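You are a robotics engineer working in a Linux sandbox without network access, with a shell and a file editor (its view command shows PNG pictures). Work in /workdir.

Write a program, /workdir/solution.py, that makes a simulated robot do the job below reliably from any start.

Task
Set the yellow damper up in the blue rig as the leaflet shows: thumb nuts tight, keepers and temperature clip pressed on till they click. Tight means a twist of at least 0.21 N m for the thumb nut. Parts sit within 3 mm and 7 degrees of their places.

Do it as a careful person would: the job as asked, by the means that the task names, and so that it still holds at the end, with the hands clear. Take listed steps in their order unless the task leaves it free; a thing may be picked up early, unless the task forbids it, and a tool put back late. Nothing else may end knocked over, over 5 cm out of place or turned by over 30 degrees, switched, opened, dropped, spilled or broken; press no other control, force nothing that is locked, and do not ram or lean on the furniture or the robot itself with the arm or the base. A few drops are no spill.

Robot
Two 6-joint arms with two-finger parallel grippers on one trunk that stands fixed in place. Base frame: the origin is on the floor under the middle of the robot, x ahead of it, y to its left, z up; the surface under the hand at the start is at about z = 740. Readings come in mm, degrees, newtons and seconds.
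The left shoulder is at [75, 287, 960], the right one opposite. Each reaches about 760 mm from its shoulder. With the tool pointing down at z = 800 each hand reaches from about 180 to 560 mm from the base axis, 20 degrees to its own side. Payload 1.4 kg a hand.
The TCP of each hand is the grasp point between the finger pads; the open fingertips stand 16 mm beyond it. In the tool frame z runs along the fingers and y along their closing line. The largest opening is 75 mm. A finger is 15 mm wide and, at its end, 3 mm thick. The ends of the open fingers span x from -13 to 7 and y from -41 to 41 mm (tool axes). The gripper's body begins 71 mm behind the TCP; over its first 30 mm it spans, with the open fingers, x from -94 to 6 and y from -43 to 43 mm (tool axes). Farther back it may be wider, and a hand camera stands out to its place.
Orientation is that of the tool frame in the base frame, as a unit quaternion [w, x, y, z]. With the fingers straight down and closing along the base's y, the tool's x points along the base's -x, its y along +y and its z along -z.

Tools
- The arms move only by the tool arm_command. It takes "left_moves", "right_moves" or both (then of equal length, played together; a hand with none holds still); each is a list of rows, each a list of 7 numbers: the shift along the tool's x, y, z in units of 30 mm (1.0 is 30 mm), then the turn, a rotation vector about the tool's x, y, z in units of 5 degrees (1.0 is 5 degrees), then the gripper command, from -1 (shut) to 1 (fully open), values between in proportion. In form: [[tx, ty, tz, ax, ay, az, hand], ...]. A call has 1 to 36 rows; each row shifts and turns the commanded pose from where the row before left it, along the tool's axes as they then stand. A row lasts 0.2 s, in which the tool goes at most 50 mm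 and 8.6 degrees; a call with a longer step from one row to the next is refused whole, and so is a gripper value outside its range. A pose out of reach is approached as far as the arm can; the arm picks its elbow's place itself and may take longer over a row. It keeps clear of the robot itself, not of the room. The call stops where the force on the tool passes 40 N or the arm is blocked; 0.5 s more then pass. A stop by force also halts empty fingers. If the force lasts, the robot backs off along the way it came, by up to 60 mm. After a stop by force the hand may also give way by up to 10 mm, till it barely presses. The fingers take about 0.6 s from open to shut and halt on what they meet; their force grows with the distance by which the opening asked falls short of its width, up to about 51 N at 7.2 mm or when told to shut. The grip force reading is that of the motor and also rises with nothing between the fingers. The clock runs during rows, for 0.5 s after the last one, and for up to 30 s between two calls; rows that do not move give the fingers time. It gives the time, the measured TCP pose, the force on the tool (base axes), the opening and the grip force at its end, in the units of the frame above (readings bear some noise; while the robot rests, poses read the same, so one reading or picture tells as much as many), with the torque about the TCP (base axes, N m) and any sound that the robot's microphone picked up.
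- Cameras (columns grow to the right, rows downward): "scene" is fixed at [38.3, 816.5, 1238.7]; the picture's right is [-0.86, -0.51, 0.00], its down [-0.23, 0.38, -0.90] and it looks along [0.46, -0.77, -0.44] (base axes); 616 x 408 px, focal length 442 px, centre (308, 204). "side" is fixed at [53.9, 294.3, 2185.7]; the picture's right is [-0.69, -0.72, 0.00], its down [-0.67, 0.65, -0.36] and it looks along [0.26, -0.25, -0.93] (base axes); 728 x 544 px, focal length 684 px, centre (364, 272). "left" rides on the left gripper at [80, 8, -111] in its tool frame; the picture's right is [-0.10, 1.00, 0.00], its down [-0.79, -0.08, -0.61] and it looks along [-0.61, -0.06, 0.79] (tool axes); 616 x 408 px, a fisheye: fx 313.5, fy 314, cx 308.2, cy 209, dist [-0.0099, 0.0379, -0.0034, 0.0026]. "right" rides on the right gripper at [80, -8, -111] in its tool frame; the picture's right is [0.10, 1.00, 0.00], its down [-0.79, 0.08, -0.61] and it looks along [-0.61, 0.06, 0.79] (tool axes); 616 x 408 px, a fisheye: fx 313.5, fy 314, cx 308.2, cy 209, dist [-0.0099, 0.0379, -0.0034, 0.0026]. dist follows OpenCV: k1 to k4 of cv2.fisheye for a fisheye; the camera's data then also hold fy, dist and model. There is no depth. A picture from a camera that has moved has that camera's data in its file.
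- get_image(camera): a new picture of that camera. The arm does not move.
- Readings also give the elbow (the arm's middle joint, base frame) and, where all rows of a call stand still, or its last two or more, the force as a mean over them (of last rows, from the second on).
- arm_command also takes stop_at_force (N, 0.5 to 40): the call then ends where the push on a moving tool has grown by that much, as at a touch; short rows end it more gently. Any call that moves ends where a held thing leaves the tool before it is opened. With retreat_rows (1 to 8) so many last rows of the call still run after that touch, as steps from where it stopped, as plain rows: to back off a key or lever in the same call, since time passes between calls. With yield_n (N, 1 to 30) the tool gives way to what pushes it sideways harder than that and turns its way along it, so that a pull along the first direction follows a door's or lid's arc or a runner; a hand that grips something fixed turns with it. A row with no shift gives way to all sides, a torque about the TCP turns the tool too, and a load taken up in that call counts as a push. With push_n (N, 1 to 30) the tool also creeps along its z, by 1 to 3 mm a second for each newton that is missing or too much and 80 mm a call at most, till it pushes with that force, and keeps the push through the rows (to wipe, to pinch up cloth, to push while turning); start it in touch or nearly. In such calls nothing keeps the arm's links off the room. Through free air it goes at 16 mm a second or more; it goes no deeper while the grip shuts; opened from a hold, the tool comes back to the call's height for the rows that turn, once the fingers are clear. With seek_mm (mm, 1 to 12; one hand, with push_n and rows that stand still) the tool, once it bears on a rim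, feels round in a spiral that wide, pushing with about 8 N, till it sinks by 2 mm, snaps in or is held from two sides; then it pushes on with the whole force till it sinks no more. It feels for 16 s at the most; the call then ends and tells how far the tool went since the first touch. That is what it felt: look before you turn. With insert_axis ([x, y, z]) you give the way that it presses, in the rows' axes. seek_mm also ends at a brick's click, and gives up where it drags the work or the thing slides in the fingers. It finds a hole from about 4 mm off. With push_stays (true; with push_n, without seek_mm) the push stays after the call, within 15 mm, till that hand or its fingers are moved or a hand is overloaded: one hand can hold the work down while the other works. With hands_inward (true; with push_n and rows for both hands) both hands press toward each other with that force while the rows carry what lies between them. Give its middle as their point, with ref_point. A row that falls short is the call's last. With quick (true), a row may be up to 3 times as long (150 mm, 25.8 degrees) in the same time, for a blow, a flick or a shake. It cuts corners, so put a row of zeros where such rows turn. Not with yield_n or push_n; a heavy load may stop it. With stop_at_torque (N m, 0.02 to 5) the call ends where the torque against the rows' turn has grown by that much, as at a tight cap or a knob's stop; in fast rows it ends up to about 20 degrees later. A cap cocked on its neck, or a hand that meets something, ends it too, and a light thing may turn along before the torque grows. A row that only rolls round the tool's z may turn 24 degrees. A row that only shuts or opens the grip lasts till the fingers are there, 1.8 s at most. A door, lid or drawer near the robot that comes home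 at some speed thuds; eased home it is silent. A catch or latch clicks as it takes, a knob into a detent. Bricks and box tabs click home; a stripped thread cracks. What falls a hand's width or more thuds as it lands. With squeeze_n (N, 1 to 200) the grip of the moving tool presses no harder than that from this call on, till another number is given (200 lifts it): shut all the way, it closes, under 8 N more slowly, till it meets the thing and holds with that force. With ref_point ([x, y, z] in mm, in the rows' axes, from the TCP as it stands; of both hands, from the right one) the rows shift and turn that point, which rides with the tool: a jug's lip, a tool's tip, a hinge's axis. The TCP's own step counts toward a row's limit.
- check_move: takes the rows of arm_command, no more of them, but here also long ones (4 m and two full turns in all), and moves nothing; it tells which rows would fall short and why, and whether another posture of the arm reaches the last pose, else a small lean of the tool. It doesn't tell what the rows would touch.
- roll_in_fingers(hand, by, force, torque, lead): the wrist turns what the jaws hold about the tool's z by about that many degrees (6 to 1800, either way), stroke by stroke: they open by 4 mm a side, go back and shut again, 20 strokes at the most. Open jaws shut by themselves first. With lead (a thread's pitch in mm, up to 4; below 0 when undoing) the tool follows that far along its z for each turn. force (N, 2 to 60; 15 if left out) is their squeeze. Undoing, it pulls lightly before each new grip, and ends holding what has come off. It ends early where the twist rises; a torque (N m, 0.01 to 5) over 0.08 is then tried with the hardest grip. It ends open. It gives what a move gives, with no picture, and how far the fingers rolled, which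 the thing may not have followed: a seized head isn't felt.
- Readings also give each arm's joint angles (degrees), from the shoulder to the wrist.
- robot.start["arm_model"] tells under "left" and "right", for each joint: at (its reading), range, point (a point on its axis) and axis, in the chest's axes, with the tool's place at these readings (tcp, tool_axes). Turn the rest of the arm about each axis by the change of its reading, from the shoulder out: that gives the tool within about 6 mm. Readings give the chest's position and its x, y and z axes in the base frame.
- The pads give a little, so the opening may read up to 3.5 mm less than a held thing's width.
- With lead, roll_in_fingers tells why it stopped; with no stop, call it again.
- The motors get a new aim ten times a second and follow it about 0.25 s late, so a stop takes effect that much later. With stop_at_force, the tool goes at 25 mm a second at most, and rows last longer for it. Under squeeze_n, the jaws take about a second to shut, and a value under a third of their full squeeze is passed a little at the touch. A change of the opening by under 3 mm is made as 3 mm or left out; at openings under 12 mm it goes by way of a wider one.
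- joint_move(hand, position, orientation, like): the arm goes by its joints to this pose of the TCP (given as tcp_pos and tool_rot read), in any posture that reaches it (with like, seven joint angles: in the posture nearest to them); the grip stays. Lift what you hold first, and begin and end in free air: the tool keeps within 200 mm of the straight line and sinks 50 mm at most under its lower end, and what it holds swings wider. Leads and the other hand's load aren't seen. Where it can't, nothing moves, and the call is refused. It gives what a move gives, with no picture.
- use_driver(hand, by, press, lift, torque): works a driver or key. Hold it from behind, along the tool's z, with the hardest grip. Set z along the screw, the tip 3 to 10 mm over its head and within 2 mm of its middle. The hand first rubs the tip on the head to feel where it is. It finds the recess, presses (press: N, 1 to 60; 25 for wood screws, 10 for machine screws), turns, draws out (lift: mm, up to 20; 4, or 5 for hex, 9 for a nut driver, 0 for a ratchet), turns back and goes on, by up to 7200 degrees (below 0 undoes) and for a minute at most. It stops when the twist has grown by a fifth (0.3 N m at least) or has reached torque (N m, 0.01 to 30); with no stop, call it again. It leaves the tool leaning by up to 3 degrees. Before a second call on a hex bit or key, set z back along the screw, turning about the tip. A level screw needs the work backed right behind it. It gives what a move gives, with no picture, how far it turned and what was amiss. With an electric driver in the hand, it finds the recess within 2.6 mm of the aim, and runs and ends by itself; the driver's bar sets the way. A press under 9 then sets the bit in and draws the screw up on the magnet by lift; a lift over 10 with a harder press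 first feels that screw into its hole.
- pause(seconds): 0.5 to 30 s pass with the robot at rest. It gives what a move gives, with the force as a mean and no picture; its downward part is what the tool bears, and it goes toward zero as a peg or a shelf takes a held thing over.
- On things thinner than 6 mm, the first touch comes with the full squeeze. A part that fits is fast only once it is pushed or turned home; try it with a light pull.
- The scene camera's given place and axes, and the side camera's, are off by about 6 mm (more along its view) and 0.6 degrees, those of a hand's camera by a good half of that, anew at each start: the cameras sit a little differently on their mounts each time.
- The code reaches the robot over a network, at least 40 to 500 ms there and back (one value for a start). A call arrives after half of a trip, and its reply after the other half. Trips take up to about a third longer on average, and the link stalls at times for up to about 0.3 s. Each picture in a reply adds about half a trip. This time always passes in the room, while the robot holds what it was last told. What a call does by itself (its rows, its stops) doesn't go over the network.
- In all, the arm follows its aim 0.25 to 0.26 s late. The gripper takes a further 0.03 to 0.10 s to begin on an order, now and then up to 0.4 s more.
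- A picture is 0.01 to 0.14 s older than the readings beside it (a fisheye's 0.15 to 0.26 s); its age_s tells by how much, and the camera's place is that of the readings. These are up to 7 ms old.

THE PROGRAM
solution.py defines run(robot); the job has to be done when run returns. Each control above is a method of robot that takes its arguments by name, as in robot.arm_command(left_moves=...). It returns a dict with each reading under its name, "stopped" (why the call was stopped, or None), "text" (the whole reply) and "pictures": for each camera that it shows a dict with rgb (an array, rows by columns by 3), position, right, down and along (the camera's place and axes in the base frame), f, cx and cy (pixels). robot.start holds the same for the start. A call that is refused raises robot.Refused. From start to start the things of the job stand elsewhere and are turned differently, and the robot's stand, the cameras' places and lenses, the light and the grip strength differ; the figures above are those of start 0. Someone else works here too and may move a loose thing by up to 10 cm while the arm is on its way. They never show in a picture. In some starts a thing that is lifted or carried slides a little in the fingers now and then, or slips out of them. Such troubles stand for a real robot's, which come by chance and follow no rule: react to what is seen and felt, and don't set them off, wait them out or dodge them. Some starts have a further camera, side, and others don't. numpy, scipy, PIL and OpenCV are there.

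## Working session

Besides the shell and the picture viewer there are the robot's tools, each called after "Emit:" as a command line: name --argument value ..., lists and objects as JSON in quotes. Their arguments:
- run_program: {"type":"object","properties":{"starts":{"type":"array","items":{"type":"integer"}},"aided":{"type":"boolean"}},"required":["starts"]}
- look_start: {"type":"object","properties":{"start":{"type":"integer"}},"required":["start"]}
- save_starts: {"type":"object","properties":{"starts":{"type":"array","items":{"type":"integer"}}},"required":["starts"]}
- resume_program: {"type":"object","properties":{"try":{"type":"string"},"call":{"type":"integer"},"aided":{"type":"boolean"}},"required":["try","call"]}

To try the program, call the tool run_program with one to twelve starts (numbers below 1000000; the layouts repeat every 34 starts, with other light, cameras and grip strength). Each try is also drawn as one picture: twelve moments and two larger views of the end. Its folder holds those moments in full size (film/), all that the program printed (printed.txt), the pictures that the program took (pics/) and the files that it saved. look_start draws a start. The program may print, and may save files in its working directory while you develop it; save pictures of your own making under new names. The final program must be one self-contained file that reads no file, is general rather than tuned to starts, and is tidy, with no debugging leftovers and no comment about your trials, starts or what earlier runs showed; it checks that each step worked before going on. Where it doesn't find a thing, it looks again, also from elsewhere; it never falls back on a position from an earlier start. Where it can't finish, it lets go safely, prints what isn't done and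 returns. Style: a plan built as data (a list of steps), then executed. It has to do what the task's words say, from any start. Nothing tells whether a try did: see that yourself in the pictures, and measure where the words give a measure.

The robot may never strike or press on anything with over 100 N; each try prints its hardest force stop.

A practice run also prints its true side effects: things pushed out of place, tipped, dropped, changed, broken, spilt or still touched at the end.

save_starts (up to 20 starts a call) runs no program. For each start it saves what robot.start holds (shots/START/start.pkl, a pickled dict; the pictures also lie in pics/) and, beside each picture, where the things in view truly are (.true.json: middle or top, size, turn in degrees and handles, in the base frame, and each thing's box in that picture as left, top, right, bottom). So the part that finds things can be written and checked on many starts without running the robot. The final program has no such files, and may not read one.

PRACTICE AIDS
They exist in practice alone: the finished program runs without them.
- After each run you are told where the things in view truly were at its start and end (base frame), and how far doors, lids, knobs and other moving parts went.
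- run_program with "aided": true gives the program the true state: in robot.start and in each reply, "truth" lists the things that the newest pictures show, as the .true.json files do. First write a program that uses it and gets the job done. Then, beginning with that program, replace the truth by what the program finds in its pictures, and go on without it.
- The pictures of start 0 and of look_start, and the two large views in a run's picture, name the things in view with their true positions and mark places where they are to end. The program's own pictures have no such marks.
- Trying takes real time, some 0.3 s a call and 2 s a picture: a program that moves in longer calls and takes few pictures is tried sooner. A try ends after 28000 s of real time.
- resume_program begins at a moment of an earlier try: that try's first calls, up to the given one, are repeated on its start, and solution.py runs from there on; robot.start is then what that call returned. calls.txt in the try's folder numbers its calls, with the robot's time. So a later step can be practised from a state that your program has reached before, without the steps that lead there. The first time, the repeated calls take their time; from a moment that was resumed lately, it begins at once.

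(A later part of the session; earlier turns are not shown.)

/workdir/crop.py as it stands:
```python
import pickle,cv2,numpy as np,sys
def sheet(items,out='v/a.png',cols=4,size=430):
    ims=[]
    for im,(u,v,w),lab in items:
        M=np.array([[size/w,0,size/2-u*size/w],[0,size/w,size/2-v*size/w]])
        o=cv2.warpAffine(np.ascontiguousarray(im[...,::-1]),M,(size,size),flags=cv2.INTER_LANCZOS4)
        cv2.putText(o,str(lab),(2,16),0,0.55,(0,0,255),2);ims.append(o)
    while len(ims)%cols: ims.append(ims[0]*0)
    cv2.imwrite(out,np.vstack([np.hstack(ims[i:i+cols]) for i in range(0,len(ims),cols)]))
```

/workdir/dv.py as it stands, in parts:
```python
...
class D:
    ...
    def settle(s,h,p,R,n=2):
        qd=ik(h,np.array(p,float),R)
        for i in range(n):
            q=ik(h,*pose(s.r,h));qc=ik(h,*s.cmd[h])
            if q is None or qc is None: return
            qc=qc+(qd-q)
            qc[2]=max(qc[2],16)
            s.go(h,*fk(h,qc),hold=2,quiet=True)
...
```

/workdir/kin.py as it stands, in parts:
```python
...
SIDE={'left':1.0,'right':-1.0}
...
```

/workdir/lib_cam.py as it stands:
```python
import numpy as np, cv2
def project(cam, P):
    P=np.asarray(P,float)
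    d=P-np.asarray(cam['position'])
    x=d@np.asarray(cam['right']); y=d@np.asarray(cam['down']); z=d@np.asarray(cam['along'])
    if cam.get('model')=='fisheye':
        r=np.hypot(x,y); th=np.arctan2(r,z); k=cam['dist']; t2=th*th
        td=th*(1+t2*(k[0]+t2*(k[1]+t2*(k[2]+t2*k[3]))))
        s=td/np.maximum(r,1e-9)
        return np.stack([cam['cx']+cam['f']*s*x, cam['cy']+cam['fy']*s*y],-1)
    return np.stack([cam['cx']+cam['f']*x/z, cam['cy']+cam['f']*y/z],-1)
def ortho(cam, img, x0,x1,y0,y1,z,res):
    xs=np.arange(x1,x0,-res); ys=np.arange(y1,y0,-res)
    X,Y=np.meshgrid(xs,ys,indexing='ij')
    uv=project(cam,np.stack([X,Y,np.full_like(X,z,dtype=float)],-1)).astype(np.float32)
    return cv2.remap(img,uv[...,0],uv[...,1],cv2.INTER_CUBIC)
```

View /workdir/v/a.png

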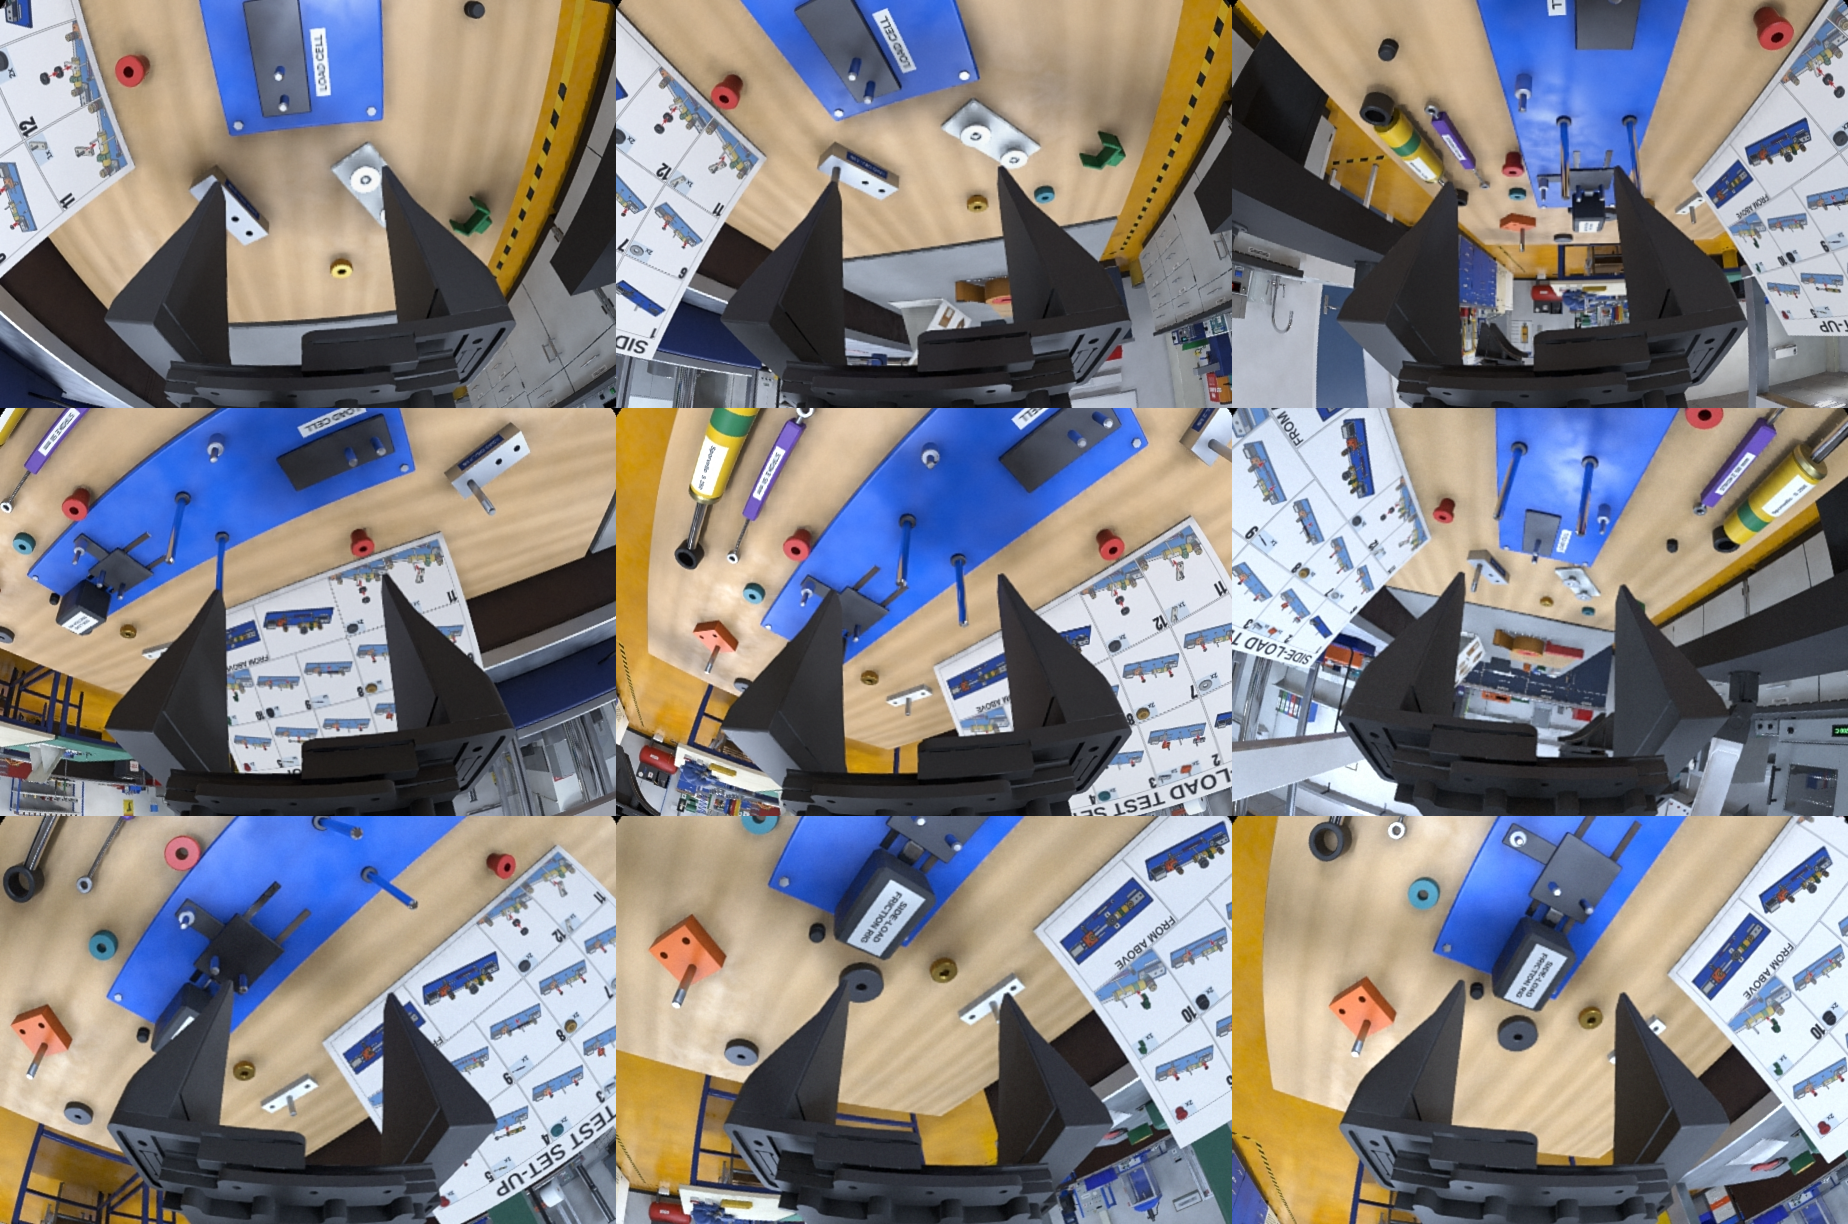

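```bash
cd /workdir
python3 -c "
import cv2, numpy as np, pickle
from lib_cam import *
c=pickle.load(open(f'shots/6/start.pkl','rb'))['pictures']['side']
o=ortho(c,c['rgb'][...,::-1].copy(),450,650,-140,400,750,1/3)
for y in range(-140,400,20):
    u=int((400-y)*3);cv2.line(o,(u,0),(u,12),(0,0,255));cv2.putText(o,str(y),(u-12,24),0,0.4,(0,0,255))
for x in range(460,650,20):
    v=int((650-x)*3);cv2.line(o,(0,v),(12,v),(0,0,255));cv2.putText(o,str(x),(14,v+4),0,0.4,(0,0,255))
from crop import *
L=pickle.load(open('runs/006_start0/log.pkl','rb'))
sheet([(L[i]['rgb'],(u,v,w),i) for i,u,v,w in [(0,290,80,150),(5,340,130,150),(9,350,70,150),(9,110,150,150),(50,220,120,150),(57,310,60,150),(48,300,90,150),(53,270,80,150)]],size=405)
a=cv2.imread('v/a.png');print(a.shape,o.shape,c['position'])
cv2.imwrite('v/a.png',np.vstack([o[:,:1620],a]))
"
```

```text
(810, 1620, 3) (600, 1620, 3) [ 202.9   40.3 1910.4]
```

View /workdir/v/a.png

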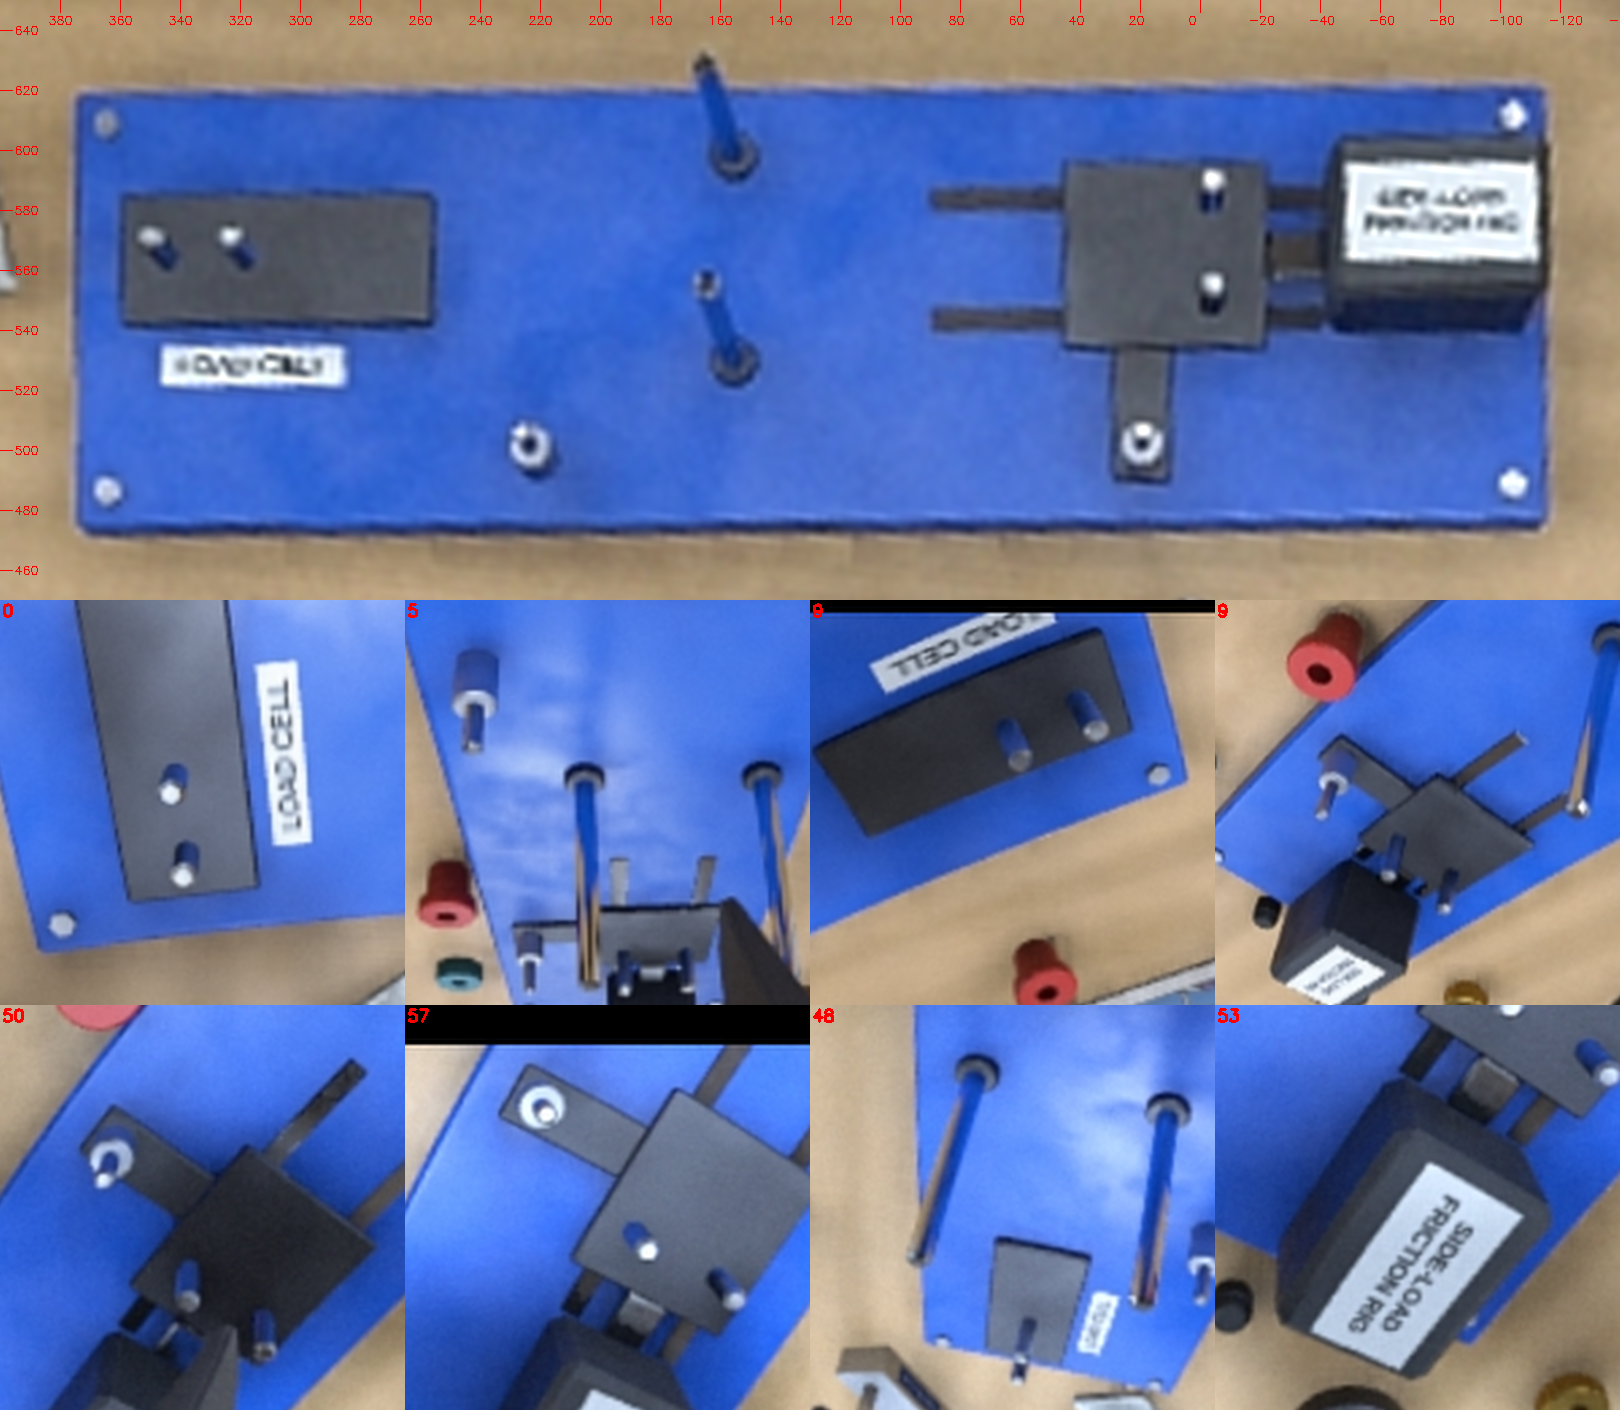

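```bash
mkdir -p /workdir/src; cd /workdir; cat > src/a_geom.py <<'E'
import itertools
from dataclasses import dataclass, field

import cv2
import numpy as np
from scipy import ndimage
from scipy.optimize import least_squares
from scipy.spatial.transform import Rotation

# ---------------------------------------------------------------- geometry (mm, degrees)

X, Y, Z = np.eye(3)


def turn(axis, degrees):
    """Rotation matrix about a unit axis."""
    return cv2.Rodrigues(np.radians(degrees) * np.asarray(axis, float))[0]


def frame(position=(0, 0, 0), rotation=None):
    """A 4 x 4 pose."""
    pose = np.eye(4)
    pose[:3, 3] = position
    if rotation is not None:
        pose[:3, :3] = rotation
    return pose


def flat(x, y, z, yaw=0.0):
    """An upright pose."""
    return frame((x, y, z), turn(Z, yaw))


def inverse(pose):
    return frame(-pose[:3, :3].T @ pose[:3, 3], pose[:3, :3].T)


def apply(pose, points):
    return np.asarray(points, float) @ pose[:3, :3].T + pose[:3, 3]


def shifted(pose, shift):
    return frame(pose[:3, 3] + shift, pose[:3, :3])


def nudged(pose, step, about=None):
    """The pose moved by step = (shift, rotation vector), turning about a point."""
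    about = pose[:3, 3] if about is None else about
    rotation = turn(step[3:], 1.0)
    return frame(rotation @ (pose[:3, 3] - about) + about + step[:3], rotation @ pose[:3, :3])


def rotation_vector(rotation):
    return np.degrees(Rotation.from_matrix(rotation).as_rotvec())


def difference(pose, origin):
    """The step that nudges origin onto pose."""
    return np.r_[pose[:3, 3] - origin[:3, 3], rotation_vector(pose[:3, :3] @ origin[:3, :3].T)]


def yaw_of(pose):
    return np.degrees(np.arctan2(pose[1, 0] - pose[0, 1], pose[0, 0] + pose[1, 1]))


def tilt_of(pose):
    return np.degrees(np.arccos(np.clip(pose[2, 2], -1, 1)))


def wrap(degrees, period=360.0):
    return (degrees + period / 2) % period - period / 2


def norm(vector):
    return np.linalg.norm(vector, axis=-1)


E
cat > src/c_shape.py <<'E'
# ---------------------------------------------------------------- shapes

class Shape:
    """Boxes and cylinders, with the edges of them that show in a picture."""

    def __init__(self, spacing=2.0):
        self.spacing = spacing
        self.boxes, self.cylinders, self.outlines = [], [], []
        self.points, self.tangents = np.zeros((0, 3)), np.zeros((0, 3))

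    def _add(self, points, tangents):
        self.points = np.vstack([self.points, points])
        self.tangents = np.vstack([self.tangents, np.broadcast_to(tangents, points.shape)])
        return self

    def _along(self, length):
        count = max(2, int(length / self.spacing))
        return (np.arange(count) + 0.5) / count

    def line(self, start, end):
        start, span = np.array(start, float), np.subtract(end, start)
        return self._add(start + self._along(norm(span))[:, None] * span, span / norm(span))

    def rectangle(self, xs, ys, z):
        corners = [(xs[0], ys[0], z), (xs[1], ys[0], z), (xs[1], ys[1], z), (xs[0], ys[1], z)]
        for start, end in zip(corners, corners[1:] + corners[:1]):
            self.line(start, end)
        return self

    def circle(self, centre, radius, axis=2):
        angles = 2 * np.pi * self._along(max(2 * np.pi * radius, 12 * self.spacing))[:, None]
        u, v = np.eye(3)[(axis + 1) % 3], np.eye(3)[(axis + 2) % 3]
        return self._add(centre + radius * (u * np.cos(angles) + v * np.sin(angles)),
                         v * np.cos(angles) - u * np.sin(angles))

    def box(self, xs, ys, zs, edges="top sides"):
        self.boxes.append(np.array([xs, ys, zs], float).T)
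        if "top" in edges:
            self.rectangle(xs, ys, zs[1])
        if "foot" in edges:
            self.rectangle(xs, ys, zs[0])
        if "sides" in edges:
            for x, y in itertools.product(xs, ys):
                self.line((x, y, zs[0]), (x, y, zs[1]))
        return self

    def cylinder(self, centre, radius, span, edges="top sides", axis=2):
        """centre: the two coordinates across the axis; span: the two ends along it."""
        foot, top = (np.insert(np.array(centre, float), axis, end) for end in span)
        self.cylinders.append((foot, radius, span[1] - span[0], axis))
        if "top" in edges:
            self.circle(top, radius, axis)
        if "foot" in edges:
            self.circle(foot, radius, axis)
        if "sides" in edges:
            self.outlines.append((foot + self._along(span[1] - span[0])[:, None] * (top - foot),
                                  radius, np.eye(3)[axis]))
        return self

    def edges(self, eye):
        """Points and tangents of all edges, with the cylinders' outlines as seen from eye."""
        points, tangents = [self.points], [self.tangents]
        for spine, radius, axis in self.outlines:
            toward = eye - spine[0]
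            toward = toward - (toward @ axis) * axis
            distance = norm(toward)
            if distance > 1.5 * radius:
                cosine = radius / distance
                across = np.cross(axis, toward) * np.sqrt(1 - cosine ** 2)
                for side in (1, -1):
                    points.append(spine + (toward * cosine + side * across) * cosine)
                    tangents.append(np.broadcast_to(axis, spine.shape))
        return np.vstack(points), np.vstack(tangents)

    def hides(self, eye, points, grow=-0.25):
        """Which of the points lie behind the solids, grown by a margin, as seen from eye."""
        rays = points - eye
        rays = np.where(np.abs(rays) < 1e-9, 1e-9, rays)
        hidden = np.zeros(len(points), bool)
        for low, high in self.boxes:
            first, second = (low - grow - eye) / rays, (high + grow - eye) / rays
            enter, leave = np.minimum(first, second).max(1), np.maximum(first, second).min(1)
            hidden |= (enter < leave) & (enter < 1) & (leave > 0)
        for foot, radius, length, axis in self.cylinders:
            across = [(axis + 1) % 3, (axis + 2) % 3]
            start, step = (eye - foot)[across], rays[:, across]
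            a, b = (step * step).sum(1), step @ start
            root = np.sqrt(np.maximum(b * b - a * (start @ start - (radius + grow) ** 2), 0))
            first = (foot[axis] - grow - eye[axis]) / rays[:, axis]
            second = (foot[axis] + length + grow - eye[axis]) / rays[:, axis]
            enter = np.maximum(np.minimum(first, second), (-b - root) / a)
            leave = np.minimum(np.maximum(first, second), (-b + root) / a)
            hidden |= (enter < leave) & (enter < 1) & (leave > 0)
        return hidden

    def distance(self, points):
        """How far each point is from the solids (negative inside)."""
        nearest = np.full(points.shape[:-1], np.inf)
        gaps = [np.maximum(low - points, points - high) for low, high in self.boxes]
        for foot, radius, length, axis in self.cylinders:
            offset = points - foot
            gaps.append(np.stack([norm(np.delete(offset, axis, -1)) - radius,
                                  np.abs(offset[..., axis] - length / 2) - length / 2], -1))
        for gap in gaps:
            nearest = np.minimum(nearest, norm(np.maximum(gap, 0)) + np.minimum(gap.max(-1), 0))
        return nearest


E
cat > src/e_view.py <<'E'
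# ---------------------------------------------------------------- pictures and edge fitting

class View:
    """A picture of a hand camera; pose is the camera's (x right, y down, z along)."""

    def __init__(self, picture, pose):
        self.pose = pose
        self.rgb = np.asarray(picture["rgb"])
        self.focal = np.array([picture["f"], picture.get("fy", picture["f"])])
        self.centre = np.array([picture["cx"], picture["cy"]])
        self.lens = np.r_[np.asarray(picture["dist"], float)[::-1], 1.0]
        red, green, blue = np.moveaxis(np.log(self.rgb.astype(np.float32) + 20), -1, 0)
        self.tones = np.dstack([(red + 2 * green + blue) / 4, red - green, (red + green) / 2 - blue])
        self.free = np.zeros(self.rgb.shape[:2], np.uint8)
        self.free[4:-4, 4:-4] = 1

    def project(self, points):
        local = (points - self.pose[:3, 3]) @ self.pose[:3, :3]
        radius = np.maximum(norm(local[..., :2]), 1e-9)
        angle = np.arctan2(radius, local[..., 2])
        bent = angle * np.polyval(self.lens, np.minimum(angle, 1.5) ** 2)
        return self.centre + self.focal * local[..., :2] * (bent / radius)[..., None]

    def on_level(self, pixels, z):
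        """Where the pixels' rays meet the level z."""
        offset = (np.asarray(pixels, float) - self.centre) / self.focal
        bent = np.maximum(norm(offset), 1e-9)
        angle = bent
        for _ in range(8):
            angle = bent / np.polyval(self.lens, angle ** 2)
        local = np.concatenate([offset * (np.sin(angle) / bent)[..., None], np.cos(angle)[..., None]], -1)
        rays = local @ self.pose[:3, :3].T
        return self.pose[:3, 3] + rays * ((z - self.pose[2, 3]) / np.minimum(rays[..., 2], -1e-3))[..., None]

    @staticmethod
    def sample(image, pixels, how=cv2.INTER_LINEAR):
        return cv2.remap(image, pixels.astype(np.float32), None, how)

    def sees(self, points):
        return self.sample(self.free, self.project(points)[None], cv2.INTER_NEAREST)[0] > 0

    def visible_edges(self, bodies, others=()):
        """Edge points and tangents of bodies = [(shape, pose)] that nothing hides."""
        eye = self.pose[:3, 3]
        found = [(shape.edges(apply(inverse(pose), eye)), pose) for shape, pose in bodies]
        points = np.vstack([apply(pose, edge[0]) for edge, pose in found])
        tangents = np.vstack([edge[1] @ pose[:3, :3].T for edge, pose in found])
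        keep = self.sees(points)
        for group, grow in ((bodies, -0.25), (others, 1.5)):
            for shape, pose in group:
                back = inverse(pose)
                keep[keep] = ~shape.hides(apply(back, eye), apply(back, points[keep]), grow)
        return points[keep], tangents[keep]

    def edge_profiles(self, points, tangents, reach):
        """For each edge point: its normal's gradient by the point's place, and the contrast
        at half-pixel steps along that normal."""
        pixels = self.project(points)
        slopes = np.stack([(self.project(points + 0.1 * axis) - pixels) / 0.1 for axis in np.eye(3)], -1)
        along = np.einsum("nij,nj->ni", slopes, tangents)
        along /= np.maximum(norm(along), 1e-9)[:, None]
        normals = along[:, ::-1] * (1, -1)
        steps = np.arange(-2 * reach - 4, 2 * reach + 5) / 2
        places = pixels[:, None] + steps[:, None] * normals[:, None]
        tones = sum(self.sample(self.tones, places + side * along[:, None], cv2.INTER_CUBIC)
                    for side in (-1.0, 0.0, 1.0)) / 3
        contrast = norm(tones[:, 3:] + tones[:, 2:-1] - tones[:, 1:-2] - tones[:, :-3]) / 2
        contrast = (contrast[:, 1:] + contrast[:, :-1]) / 2
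        contrast *= self.sample(self.free, places[:, 2:-2], cv2.INTER_NEAREST)
        return np.einsum("ni,nij->nj", normals, slopes), contrast


def nearest_edges(contrast, expected, width):
    """For each profile the offset (pixels) of the likeliest edge about expected, and its strength."""
    left, middle, right = contrast[:, :-2], contrast[:, 1:-1], contrast[:, 2:]
    peaks = (middle > left) & (middle >= right) & (left > 0) & (right > 0)
    steps = (np.arange(middle.shape[1]) - middle.shape[1] // 2) / 2
    offsets = steps + (right - left) / np.maximum(2 * middle - left - right, 1e-6) / 4
    strength = peaks * middle ** 2 / (middle ** 2 + 0.12 ** 2)
    score = strength * np.sqrt(middle) * np.exp(-0.5 * ((steps - expected[:, None]) / width) ** 2)
    best = np.arange(len(score)), score.argmax(1)
    return np.where(peaks[best], offsets[best], 0), strength[best]


@dataclass
class Fit:
    step: np.ndarray         # how the bodies have to be nudged
    information: np.ndarray  # inverse covariance of that step, from the pictures alone
    support: float           # share of the visible edges that the pictures confirm
    count: int               # number of visible edge points


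def fit_edges(views, bodies, about, spread, others=(), reaches=(8, 4, 2, 2)):
    """Moves bodies = [(shape, pose)] as one, about a point, until their edges lie on those in
    the views. spread: standard deviations (or the covariance) of the six-part step."""
    spread = np.asarray(spread, float)
    prior = np.linalg.inv(spread if spread.ndim == 2 else np.diag(np.maximum(spread, 1e-3) ** 2))
    step, fit = np.zeros(6), Fit(np.zeros(6), np.zeros((6, 6)), 0.0, 0)
    for reach in reaches:
        moved = [(shape, nudged(pose, step, about)) for shape, pose in bodies]
        rows, contrasts = [], []
        for view in views:
            points, tangents = view.visible_edges(moved, others)
            if len(points):
                gradient, contrast = view.edge_profiles(points, tangents, reach)
                rows.append(np.c_[gradient, np.radians(np.cross(points - about - step[:3], gradient))])
                contrasts.append(contrast)
        if sum(map(len, rows)) < 8:
            return Fit(step, np.zeros((6, 6)), 0.0, 0)
        rows, contrast, change = np.vstack(rows), np.vstack(contrasts), np.zeros(6)
        for width in np.geomspace(reach, max(reach / 3, 0.8), 4):
            offsets, strength = nearest_edges(contrast, rows @ change, width)
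            for _ in range(2):
                miss = offsets - rows @ change
                weights = strength / (1 + (miss / width) ** 2) ** 2
                information = (rows.T * weights) @ rows / max(width, 1.5) ** 2
                pull = (rows.T * weights) @ offsets / max(width, 1.5) ** 2
                change = np.linalg.solve(information + prior, pull - prior @ step)
        step = difference(nudged(nudged(frame(about), step), change), frame(about))
        support = np.mean(strength / (1 + (offsets - rows @ change) ** 4))
        fit = Fit(step, information, float(support), len(rows))
    return fit


E
cat > build.sh <<'E'
#!/bin/bash
cd /workdir; cat src/[a-y]_*.py > sol.py
E
chmod +x build.sh; ./build.sh
cat > g1.py <<'E'
from sol import *
import pickle,kin
np.set_printoptions(suppress=True,precision=2,linewidth=200)
L=pickle.load(open('runs/006_start0/log.pkl','rb'))
masks={}
for h in ('left','right'):
    a=np.array([c['rgb'].max(2) for c in L if c['cam']==h])
    m=(np.percentile(a,60,axis=0)<105).astype(np.uint8); m[:150]=0
    m=cv2.morphologyEx(m,cv2.MORPH_OPEN,np.ones((3,3)))
    masks[h]=cv2.dilate(m,np.ones((9,9)))
pickle.dump(masks,open('v/masks.pkl','wb'))
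def campose(c): return frame(c['position'],np.array([c['right'],c['down'],c['along']]).T)
for h in masks:
    ms=[]
    for c in L:
        if c['cam']==h:
            p,R=kin.pose(c['read'],h); ms.append(inverse(frame(p,R))@campose(c))
    ms=np.array(ms);print(h,np.median(ms,0).round(4).tolist(),ms.std(0)[:3,3])
cv2.imwrite('v/a.png',np.hstack([masks['left'],masks['right']])*255)
c=pickle.load(open(f'shots/0/start.pkl','rb'))['pictures']['side']
def un(u,v,z):
    r=c['along']+c['right']*(u-c['cx'])/c['f']+c['down']*(v-c['cy'])/c['f'];return c['position']+r*(z-c['position'][2])/r[2]
print(un(221.5,327.5,750),un(265.5,373.5,750),un(423.5,228,750),un(380.5,189,750))
E
python3 g1.py
```

```text
left [[-0.0966, -0.7871, -0.6092, 80.3958], [0.9953, -0.0764, -0.0591, 7.1976], [0.0001, -0.6121, 0.7908, -111.0298], [0.0, 0.0, 0.0, 1.0]] [0.65 0.4  0.25]
right [[0.0983, -0.7871, -0.609, 80.5871], [0.9952, 0.0777, 0.0602, -7.202], [-0.0001, -0.6119, 0.7909, -111.6192], [0.0, 0.0, 0.0, 1.0]] [0.71 0.49 0.27]
[571.28 228.11 750.  ] [428.06 225.45 750.  ] [ 433.28 -259.42  750.  ] [ 573.95 -258.37  750.  ]
```

```bash
cd /workdir; cat > g2.py <<'E'
from sol import *
import pickle,kin
np.set_printoptions(suppress=True,precision=4,linewidth=200)
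def campose(c): return frame(c['position'],np.array([c['right'],c['down'],c['along']]).T)
for h in ('left','right'):
    ms=[]
    for s in range(40):
        d=pickle.load(open(f'shots/{s}/start.pkl','rb'))
        p,R=kin.pose(d,h); ms.append(inverse(frame(p,R))@campose(d['pictures'][h]))
    ms=np.array(ms);print(h,ms.mean(0),ms.std(0)[:3,3],ms.std(0)[0,:3], rotation_vector(ms.mean(0)[:3,:3]))
E
python3 g2.py
cat > g3.py <<'E'
from sol import *
import pickle,kin,sys
np.set_printoptions(suppress=True,precision=2,linewidth=200)
masks=pickle.load(open('v/masks.pkl','rb'))
def campose(c): return frame(c['position'],np.array([c['right'],c['down'],c['along']]).T)
def mkview(c):
    v=View(c,campose(c));v.free[masks[c['cam']]>0]=0;return v
G=dict(px0=-86,px1=58,py0=-245,py1=245,pz=10, ax=22,ay0=126,ay1=231,az=14, lx0=-42,lx1=-29,ly0=156,ly1=217,
       cx=31,cy0=-151,cy1=-84,cz=18, bx0=-74,bx1=-31,by0=-119,by1=-99,bz=15, boltx0=-76,boltx1=48,bolty=235,boltz=13,boltr=4,
       d1=215,d2=189,dr=3.5,dz=32,e=17,ey=-133,ez=36,postx=34,posty=27,postr=3.3,postz=95,colr=7.5,colz=13,
       sx=-64,sy1=93,sy2=-108,sr=6.5,sz=28,tr=3,tz=44, mx=16,my0=-236,my1=-172,mz=58)
def rig(g,pins=True):
    s=Shape(2.5)
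    s.box((g['px0'],g['px1']),(g['py0'],g['py1']),(0,g['pz']),'top foot')
    s.box((-g['ax'],g['ax']),(g['ay0'],g['ay1']),(g['pz'],g['az']),'top foot')
    s.rectangle((g['lx0'],g['lx1']),(g['ly0'],g['ly1']),g['pz'])
    s.box((-g['cx'],g['cx']),(g['cy0'],g['cy1']),(g['pz'],g['cz']),'top')
    s.box((g['bx0'],g['bx1']),(g['by0'],g['by1']),(g['pz'],g['bz']),'top')
    s.box((-26,26),(-241,-166),(10,g['mz']-1),'')
    s.rectangle((-g['mx'],g['mx']),(g['my0'],g['my1']),g['mz'])
    s.spacing=1.2
    for x in (g['boltx0'],g['boltx1']):
        for y in (-g['bolty'],g['bolty']): s.circle((x,y,g['boltz']),g['boltr'])
    e='top sides' if pins else ''
    for y in (g['d1'],g['d2']): s.cylinder((0,y),g['dr'],(g['az'],g['dz']),e)
    for x in (-1,1):
        s.cylinder((x*g['e'],g['ey']),g['dr'],(g['cz'],g['ez']),e)
        s.cylinder((x*g['postx'],g['posty']),g['postr'],(g['colz'],g['postz']),e)
        s.cylinder((x*g['postx'],g['posty']),g['colr'],(g['pz'],g['colz']),'top')
    for y in (g['sy1'],g['sy2']):
        s.cylinder((g['sx'],y),g['sr'],(g['pz'],g['sz']),e)
        s.cylinder((g['sx'],y),g['tr'],(g['sz'],g['tz']),e)
    return s
def blue_align(v,R0):
    t=cv2.GaussianBlur(v.tones,(0,0),1)
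    m=((t[...,2]<-0.35)&(v.free>0)).astype(np.uint8)
    m=cv2.morphologyEx(m,cv2.MORPH_OPEN,np.ones((5,5)))
    n,lab,st,_=cv2.connectedComponentsWithStats(m)
    if n<2: return None
    k=1+st[1:,4].argmax()
    if st[k,4]<3000: return None
    c=max(cv2.findContours((lab==k).astype(np.uint8),cv2.RETR_EXTERNAL,cv2.CHAIN_APPROX_NONE)[0],key=len)[::3,0].astype(float)
    ok=cv2.erode(v.free,np.ones((7,7)))[c[:,1].astype(int),c[:,0].astype(int)]>0
    c=c[ok];p0=v.pose.copy();sp=np.array([8,8,8,4,4,4])
    def res(x):
        v.pose=nudged(p0,x);P=apply(inverse(R0),v.on_level(c,747))
        d=np.maximum(np.abs(P[:,0]+14)-72,np.abs(P[:,1])-245)
        return np.r_[d/2,x/sp]
    x=np.zeros(6)
    for fs in (10,2): x=least_squares(res,x,loss='cauchy',f_scale=fs).x
    v.pose=nudged(p0,x);return x
def draw(v,bodies,k=2,col=(0,255,0)):
    im=cv2.resize(v.rgb[...,::-1].copy(),None,fx=k,fy=k,interpolation=cv2.INTER_CUBIC)
    P,_=v.visible_edges(bodies)
    for u in v.project(P): cv2.circle(im,tuple(((u+.5)*k*16-8).astype(int)),10,col,-1,cv2.LINE_AA,4)
    return im
if __name__=='__main__':
    L=pickle.load(open('runs/006_start0/log.pkl','rb'))
    R0=flat(516,-17,740,0);S=rig(G,False);out=[]
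    for i,c in enumerate(L):
        if c['tag']!='rig': continue
        v=mkview(c);x=blue_align(v,R0)
        if x is None: continue
        for it in range(2):
            f=fit_edges([v],[(S,R0)],v.pose[:3,3],[8,8,8,3,3,3],reaches=(14,8,4,2,2))
            v.pose=inverse(nudged(frame(),f.step,v.pose[:3,3]))@v.pose
        print(i,difference(v.pose,campose(c)),round(f.support,2),f.count)
        out.append((i,v.pose,f.support))
    pickle.dump(out,open('v/poses.pkl','wb'))
E
time python3 g3.py
```

```text
left [[  -0.0973   -0.7871   -0.6091   80.171 ]
 [   0.9953   -0.077    -0.0595    7.8168]
 [  -0.0001   -0.612     0.7908 -110.945 ]
 [   0.        0.        0.        1.    ]] [0.5237 0.704  0.1481] [0.0012 0.0007 0.0009] [-28.4471 -31.3555  91.7581]
right [[   0.0976   -0.787    -0.6092   80.6245]
 [   0.9952    0.0771    0.0598   -8.0505]
 [  -0.0001   -0.6122    0.7907 -111.3698]
 [   0.        0.        0.        1.    ]] [0.7477 0.6579 0.3917] [0.0011 0.0006 0.0008] [-30.5768 -27.7167  81.0944]
0 [   0.    126.19 -280.38    0.     -0.      0.  ] 0.0 0
1 [  13.83    0.   -225.25   -1.35   -0.02   -0.97] 0.33 85
2 [  42.91 -257.63  265.96   19.14   23.79   13.32] 0.31 951
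3 [ 161.11  177.51 -232.07  -27.69   86.95   28.54] 0.69 118
4 [ 228.72   -0.   -193.6     0.      0.01    0.65] 0.0 0
5 [   0.  -536.8 -197.1    0.    -0.    -0. ] 0.0 0
6 [-3.   -0.17 -8.02  0.79 -3.05  0.67] 0.7 603
7 [  65.12   -0.8  -229.04  -11.87   64.25   15.74] 0.32 570
8 [ -6.76   3.31 -17.1    0.49  -3.96   0.49] 0.71 1190
9 [ -5.18   6.45 -15.03   0.19  -3.79   0.84] 0.71 1035
10 [  24.29    0.   -284.37    0.     -0.     -0.  ] 0.0 0
11 [  57.03  111.84 -136.03  -15.38  -20.27  -20.03] 0.34 956
12 [ 189.2    93.42 -263.4   -12.17   97.08   16.18] 0.32 423
13 [   0.  -556.4 -241.8    0.    -0.    -0. ] 0.0 0
14 [ -7.28   8.42 -16.3    1.18  -3.28   0.53] 0.66 539
15 [ 233.08    0.   -221.58    0.      0.     -0.  ] 0.0 0
16 [ -32.79    0.   -224.66    0.      0.     -0.  ] 0.0 0
17 [ -84.14 -448.71  -47.6    27.92  -15.03   38.04] 0.21 1240
18 [   0.  -567.  -212.3    0.    -0.     0. ] 0.0 0
19 [ 173.78   83.16 -255.6     1.48   93.05   -0.68] 0.51 478
20 [ -5.07   0.43 -12.09   0.38  -3.25   0.57] 0.71 1146
21 [ 215.89    0.   -271.59    0.      0.     -0.  ] 0.0 0
22 [  82.88   -0.   -229.68    0.      0.     -0.  ] 0.0 0
23 [  19.49    0.   -256.18    0.     -0.     -0.  ] 0.0 0
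24 [ -22.46 -436.22 -240.66   28.36  -59.47   46.44] 0.16 80
25 [ 192.68    0.   -219.27   -0.      0.      0.  ] 0.0 0
47 [-5.62  2.35 -9.66  2.57 -4.65  0.7 ] 0.7 768
48 [  78.58  438.87 -224.72  -39.46   64.06   50.5 ] 0.44 222
49 [ 138.22   29.96 -251.68   -1.59   84.57    4.04] 0.48 224
50 [   2.22    0.   -282.06    0.04   -0.      1.25] 0.45 17
51 [  31.72  256.58 -255.47   -6.54   -3.95    2.04] 0.69 509
52 [ 236.88    0.   -218.48   -0.      0.      0.  ] 0.0 0
53 [  -0.   -129.41 -252.31   -0.15    0.09    2.29] 0.05 78
54 [-7.27 -0.45 -7.79  1.95 -5.42  0.33] 0.64 918
55 [  14.5    21.6  -281.03   -2.04   -0.58    0.66] 0.29 145
56 [ 208.36    0.   -180.86   -0.      0.      0.  ] 0.0 0
57 [   2.2     0.   -284.26    0.     -0.      0.  ] 0.0 0
58 [   0.   546.7 -206.    -0.     0.     0. ] 0.0 0
59 [   0.   -195.98 -241.17    0.     -0.     -0.  ] 0.0 0
60 [ 178.59    0.   -270.19    0.     -0.     -0.  ] 0.0 0
61 [-7.51  6.84 -1.92  1.94 -4.77  0.81] 0.61 684
62 [   0.34  544.17 -213.06    2.61   -1.78    0.04] 0.28 137
63 [ 194.88    0.   -184.17   -0.      0.     -0.  ] 0.0 0
64 [ 145.26   -0.   -255.07    0.02   -0.      0.81] 0.7 8
65 [ 170.55    0.   -231.63    0.      0.     -0.  ] 0.0 0
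66 [ 221.52    0.   -191.52   -0.      0.      0.  ] 0.0 0
67 [-10.33  10.01  -5.89   2.75  -4.05   0.32] 0.65 632
68 [  48.52   20.44 -278.13   -0.01   -0.     -1.6 ] 0.34 8
69 [  24.59   -0.01 -213.24   -5.36    0.16    2.21] 0.51 179
70 [ 129.18  476.66 -208.64  -45.09   75.43   55.36] 0.53 117
71 [ -48.7    0.  -270.8   -0.     0.     0. ] 0.0 0
72 [ -33.43    0.   -279.89    0.07    0.01   -1.11] 0.2 17
real	0m5.351s
user	0m5.442s
sys	0m0.136s
```

```bash
cd /workdir; python3 - <<'E'
s=open('g3.py').read()
s=s.replace("return np.r_[d/2,x/sp]","return np.r_[np.sign(d)*np.sqrt(np.log1p((d/fs)**2))*0.5,x/sp]")
s=s.replace("for fs in (10,2): x=least_squares(res,x,loss='cauchy',f_scale=fs).x","for fs in (30,10,4): x=least_squares(res,x).x")
s=s.replace("def res(x):","fs=1\n    def res(x):")
s=s.replace("print(i,difference(v.pose,campose(c)),round(f.support,2),f.count)","print(i,difference(v.pose,campose(c)).round(1),round(f.support,2),f.count,end=' | ' if i%2 else '\\n')")
open('g3.py','w').write(s)
E
python3 g3.py; cat > g4.py <<'E'
from g3 import *
L=pickle.load(open('runs/006_start0/log.pkl','rb'))
P={i:p for i,p,s in pickle.load(open('v/poses.pkl','rb'))}
R0=flat(516,-17,740,0)
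try: G=pickle.load(open('v/G.pkl','rb'));P=pickle.load(open('v/P.pkl','rb'))
except: pass
S=rig(G);ims=[]
for i in map(int,sys.argv[1:]):
    v=mkview(L[i]);v.pose=P[i];ims.append(draw(v,[(S,R0)],3)[:660,100:1700])
cv2.imwrite('v/a.png',np.vstack(ims))
E
python3 g4.py 9 57
```

```text
0 [-10.4  12.3  -5.    0.1  -2.9  -0. ] 0.65 386
1 [-10.4  15.2 -13.6  -0.4  -4.4  -0.2] 0.75 332 | 2 [ -6.9   5.1 -17.4   0.6  -4.6   1.3] 0.74 440
3 [-15.9  20.7  -8.5  -1.   -4.8  -1.3] 0.73 404 | 4 [-8.5 13.4 -8.4 -0.4 -3.7 -0.4] 0.69 559
5 [-5.5  0.7 -6.4  1.3 -3.   0.5] 0.7 621 | 6 [-3.  -0.2 -8.   0.8 -3.   0.7] 0.7 603
7 [-1.2 -0.4 -5.9  0.8 -2.1  0.7] 0.71 584 | 8 [ -6.7   3.3 -17.1   0.5  -4.    0.5] 0.71 1190
9 [ -5.2   6.4 -15.    0.2  -3.8   0.8] 0.71 1035 | 10 [-14.9   9.8 -20.8   0.7  -5.   -0.2] 0.69 686
11 [ -0.8   6.1 -10.5   0.   -2.7   1.1] 0.7 795 | 12 [ -4.5   3.8 -12.7   0.7  -3.6   1. ] 0.75 825
13 [-6.5  0.5 -7.8  1.1 -2.7  0.6] 0.72 647 | 14 [ -7.6   8.5 -16.5   1.2  -3.4   0.5] 0.66 539
15 [ -4.4  -1.  -14.5   0.4  -3.8   1.4] 0.74 628 | 16 [-3.6 -3.2 -8.9  0.3 -2.9  1.2] 0.72 357
17 [ -7.6   4.3 -17.1   0.5  -4.5   0.7] 0.7 511 | 18 [-0.4 -0.2 -3.2  1.4 -1.3  0.6] 0.68 858
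19 [-11.9   2.  -18.7   0.8  -5.6   0.6] 0.76 769 | 20 [ -5.2   0.4 -12.1   0.4  -3.3   0.6] 0.71 1146
21 [ -7.1  13.5 -11.5  -0.1  -3.8  -0.2] 0.68 681 | 22 [ -9.8  10.  -20.1   0.4  -4.7   0.1] 0.68 558
23 [-14.1  11.6 -20.3   0.3  -5.1  -0.4] 0.69 619 | 24 [ 12.3   8.6 -16.6  -7.9   1.2   2. ] 0.4 669
25 [ -2.9  -0.1 -12.9   0.6  -3.8   1.4] 0.7 434 | 47 [-5.5  2.3 -9.6  2.6 -4.6  0.7] 0.7 768 | 48 [-5.8  4.3 -2.5  2.5 -5.3  0.8] 0.71 604
49 [-11.5   3.3 -10.7   2.4  -5.7   0.9] 0.65 798 | 50 [-5.1  5.  -1.   1.2 -3.5  0.2] 0.73 555
51 [-12.2  10.4  -6.4   1.1  -5.3  -0.1] 0.7 512 | 52 [-17.3   9.   -8.    2.6  -5.2   0.4] 0.67 714
53 [-14.5   6.   -6.2   0.2  -6.4   0.6] 0.7 284 | 54 [-7.3 -0.5 -7.8  2.  -5.4  0.3] 0.64 916
55 [ -9.9  -0.7 -12.2   2.5  -5.3   0.4] 0.7 960 | 56 [ -7.1   5.3 -10.6  -2.3  -6.2  -3. ] 0.49 270
57 [-17.9   6.7  -7.1   0.3  -6.5   0.5] 0.74 481 | 58 [-7.5  4.9 -4.6  1.2 -6.4  0.8] 0.73 789
59 [-14.6   5.9  -3.2   1.4  -6.2   0.4] 0.74 344 | 60 [17.8 -6.6 -2.8  2.1 -2.   4.4] 0.29 735
61 [-7.5  6.9 -1.9  1.9 -4.8  0.8] 0.62 684 | 62 [-8.1  4.9 -8.4  1.  -6.5  0.9] 0.72 981
63 [ -6.3  10.4 -10.9  -4.9  -6.4  -6. ] 0.44 330 | 64 [-9.6  5.9  0.8  1.7 -4.2  0.3] 0.77 542
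65 [-14.9   2.8   5.1   1.4  -4.6   0.1] 0.79 419 | 66 [-12.7 -10.6  -5.5   1.2  -6.    0.9] 0.49 258
67 [-10.3  10.   -5.8   2.7  -4.    0.3] 0.65 632 | 68 [-7.3  2.5 -5.5  2.5 -4.2  0.8] 0.69 899
69 [  5.5 -13.5  -1.6   1.2  16.2   0.1] 0.28 447 | 70 [-11.4   7.7 -10.3   2.   -7.6   0.7] 0.68 674
71 [-12.9   5.3  -8.4   3.6  -5.    0.4] 0.7 646 | 72 [-19.1   4.3  -6.2  -0.3  -6.    0.6] 0.77 265
```

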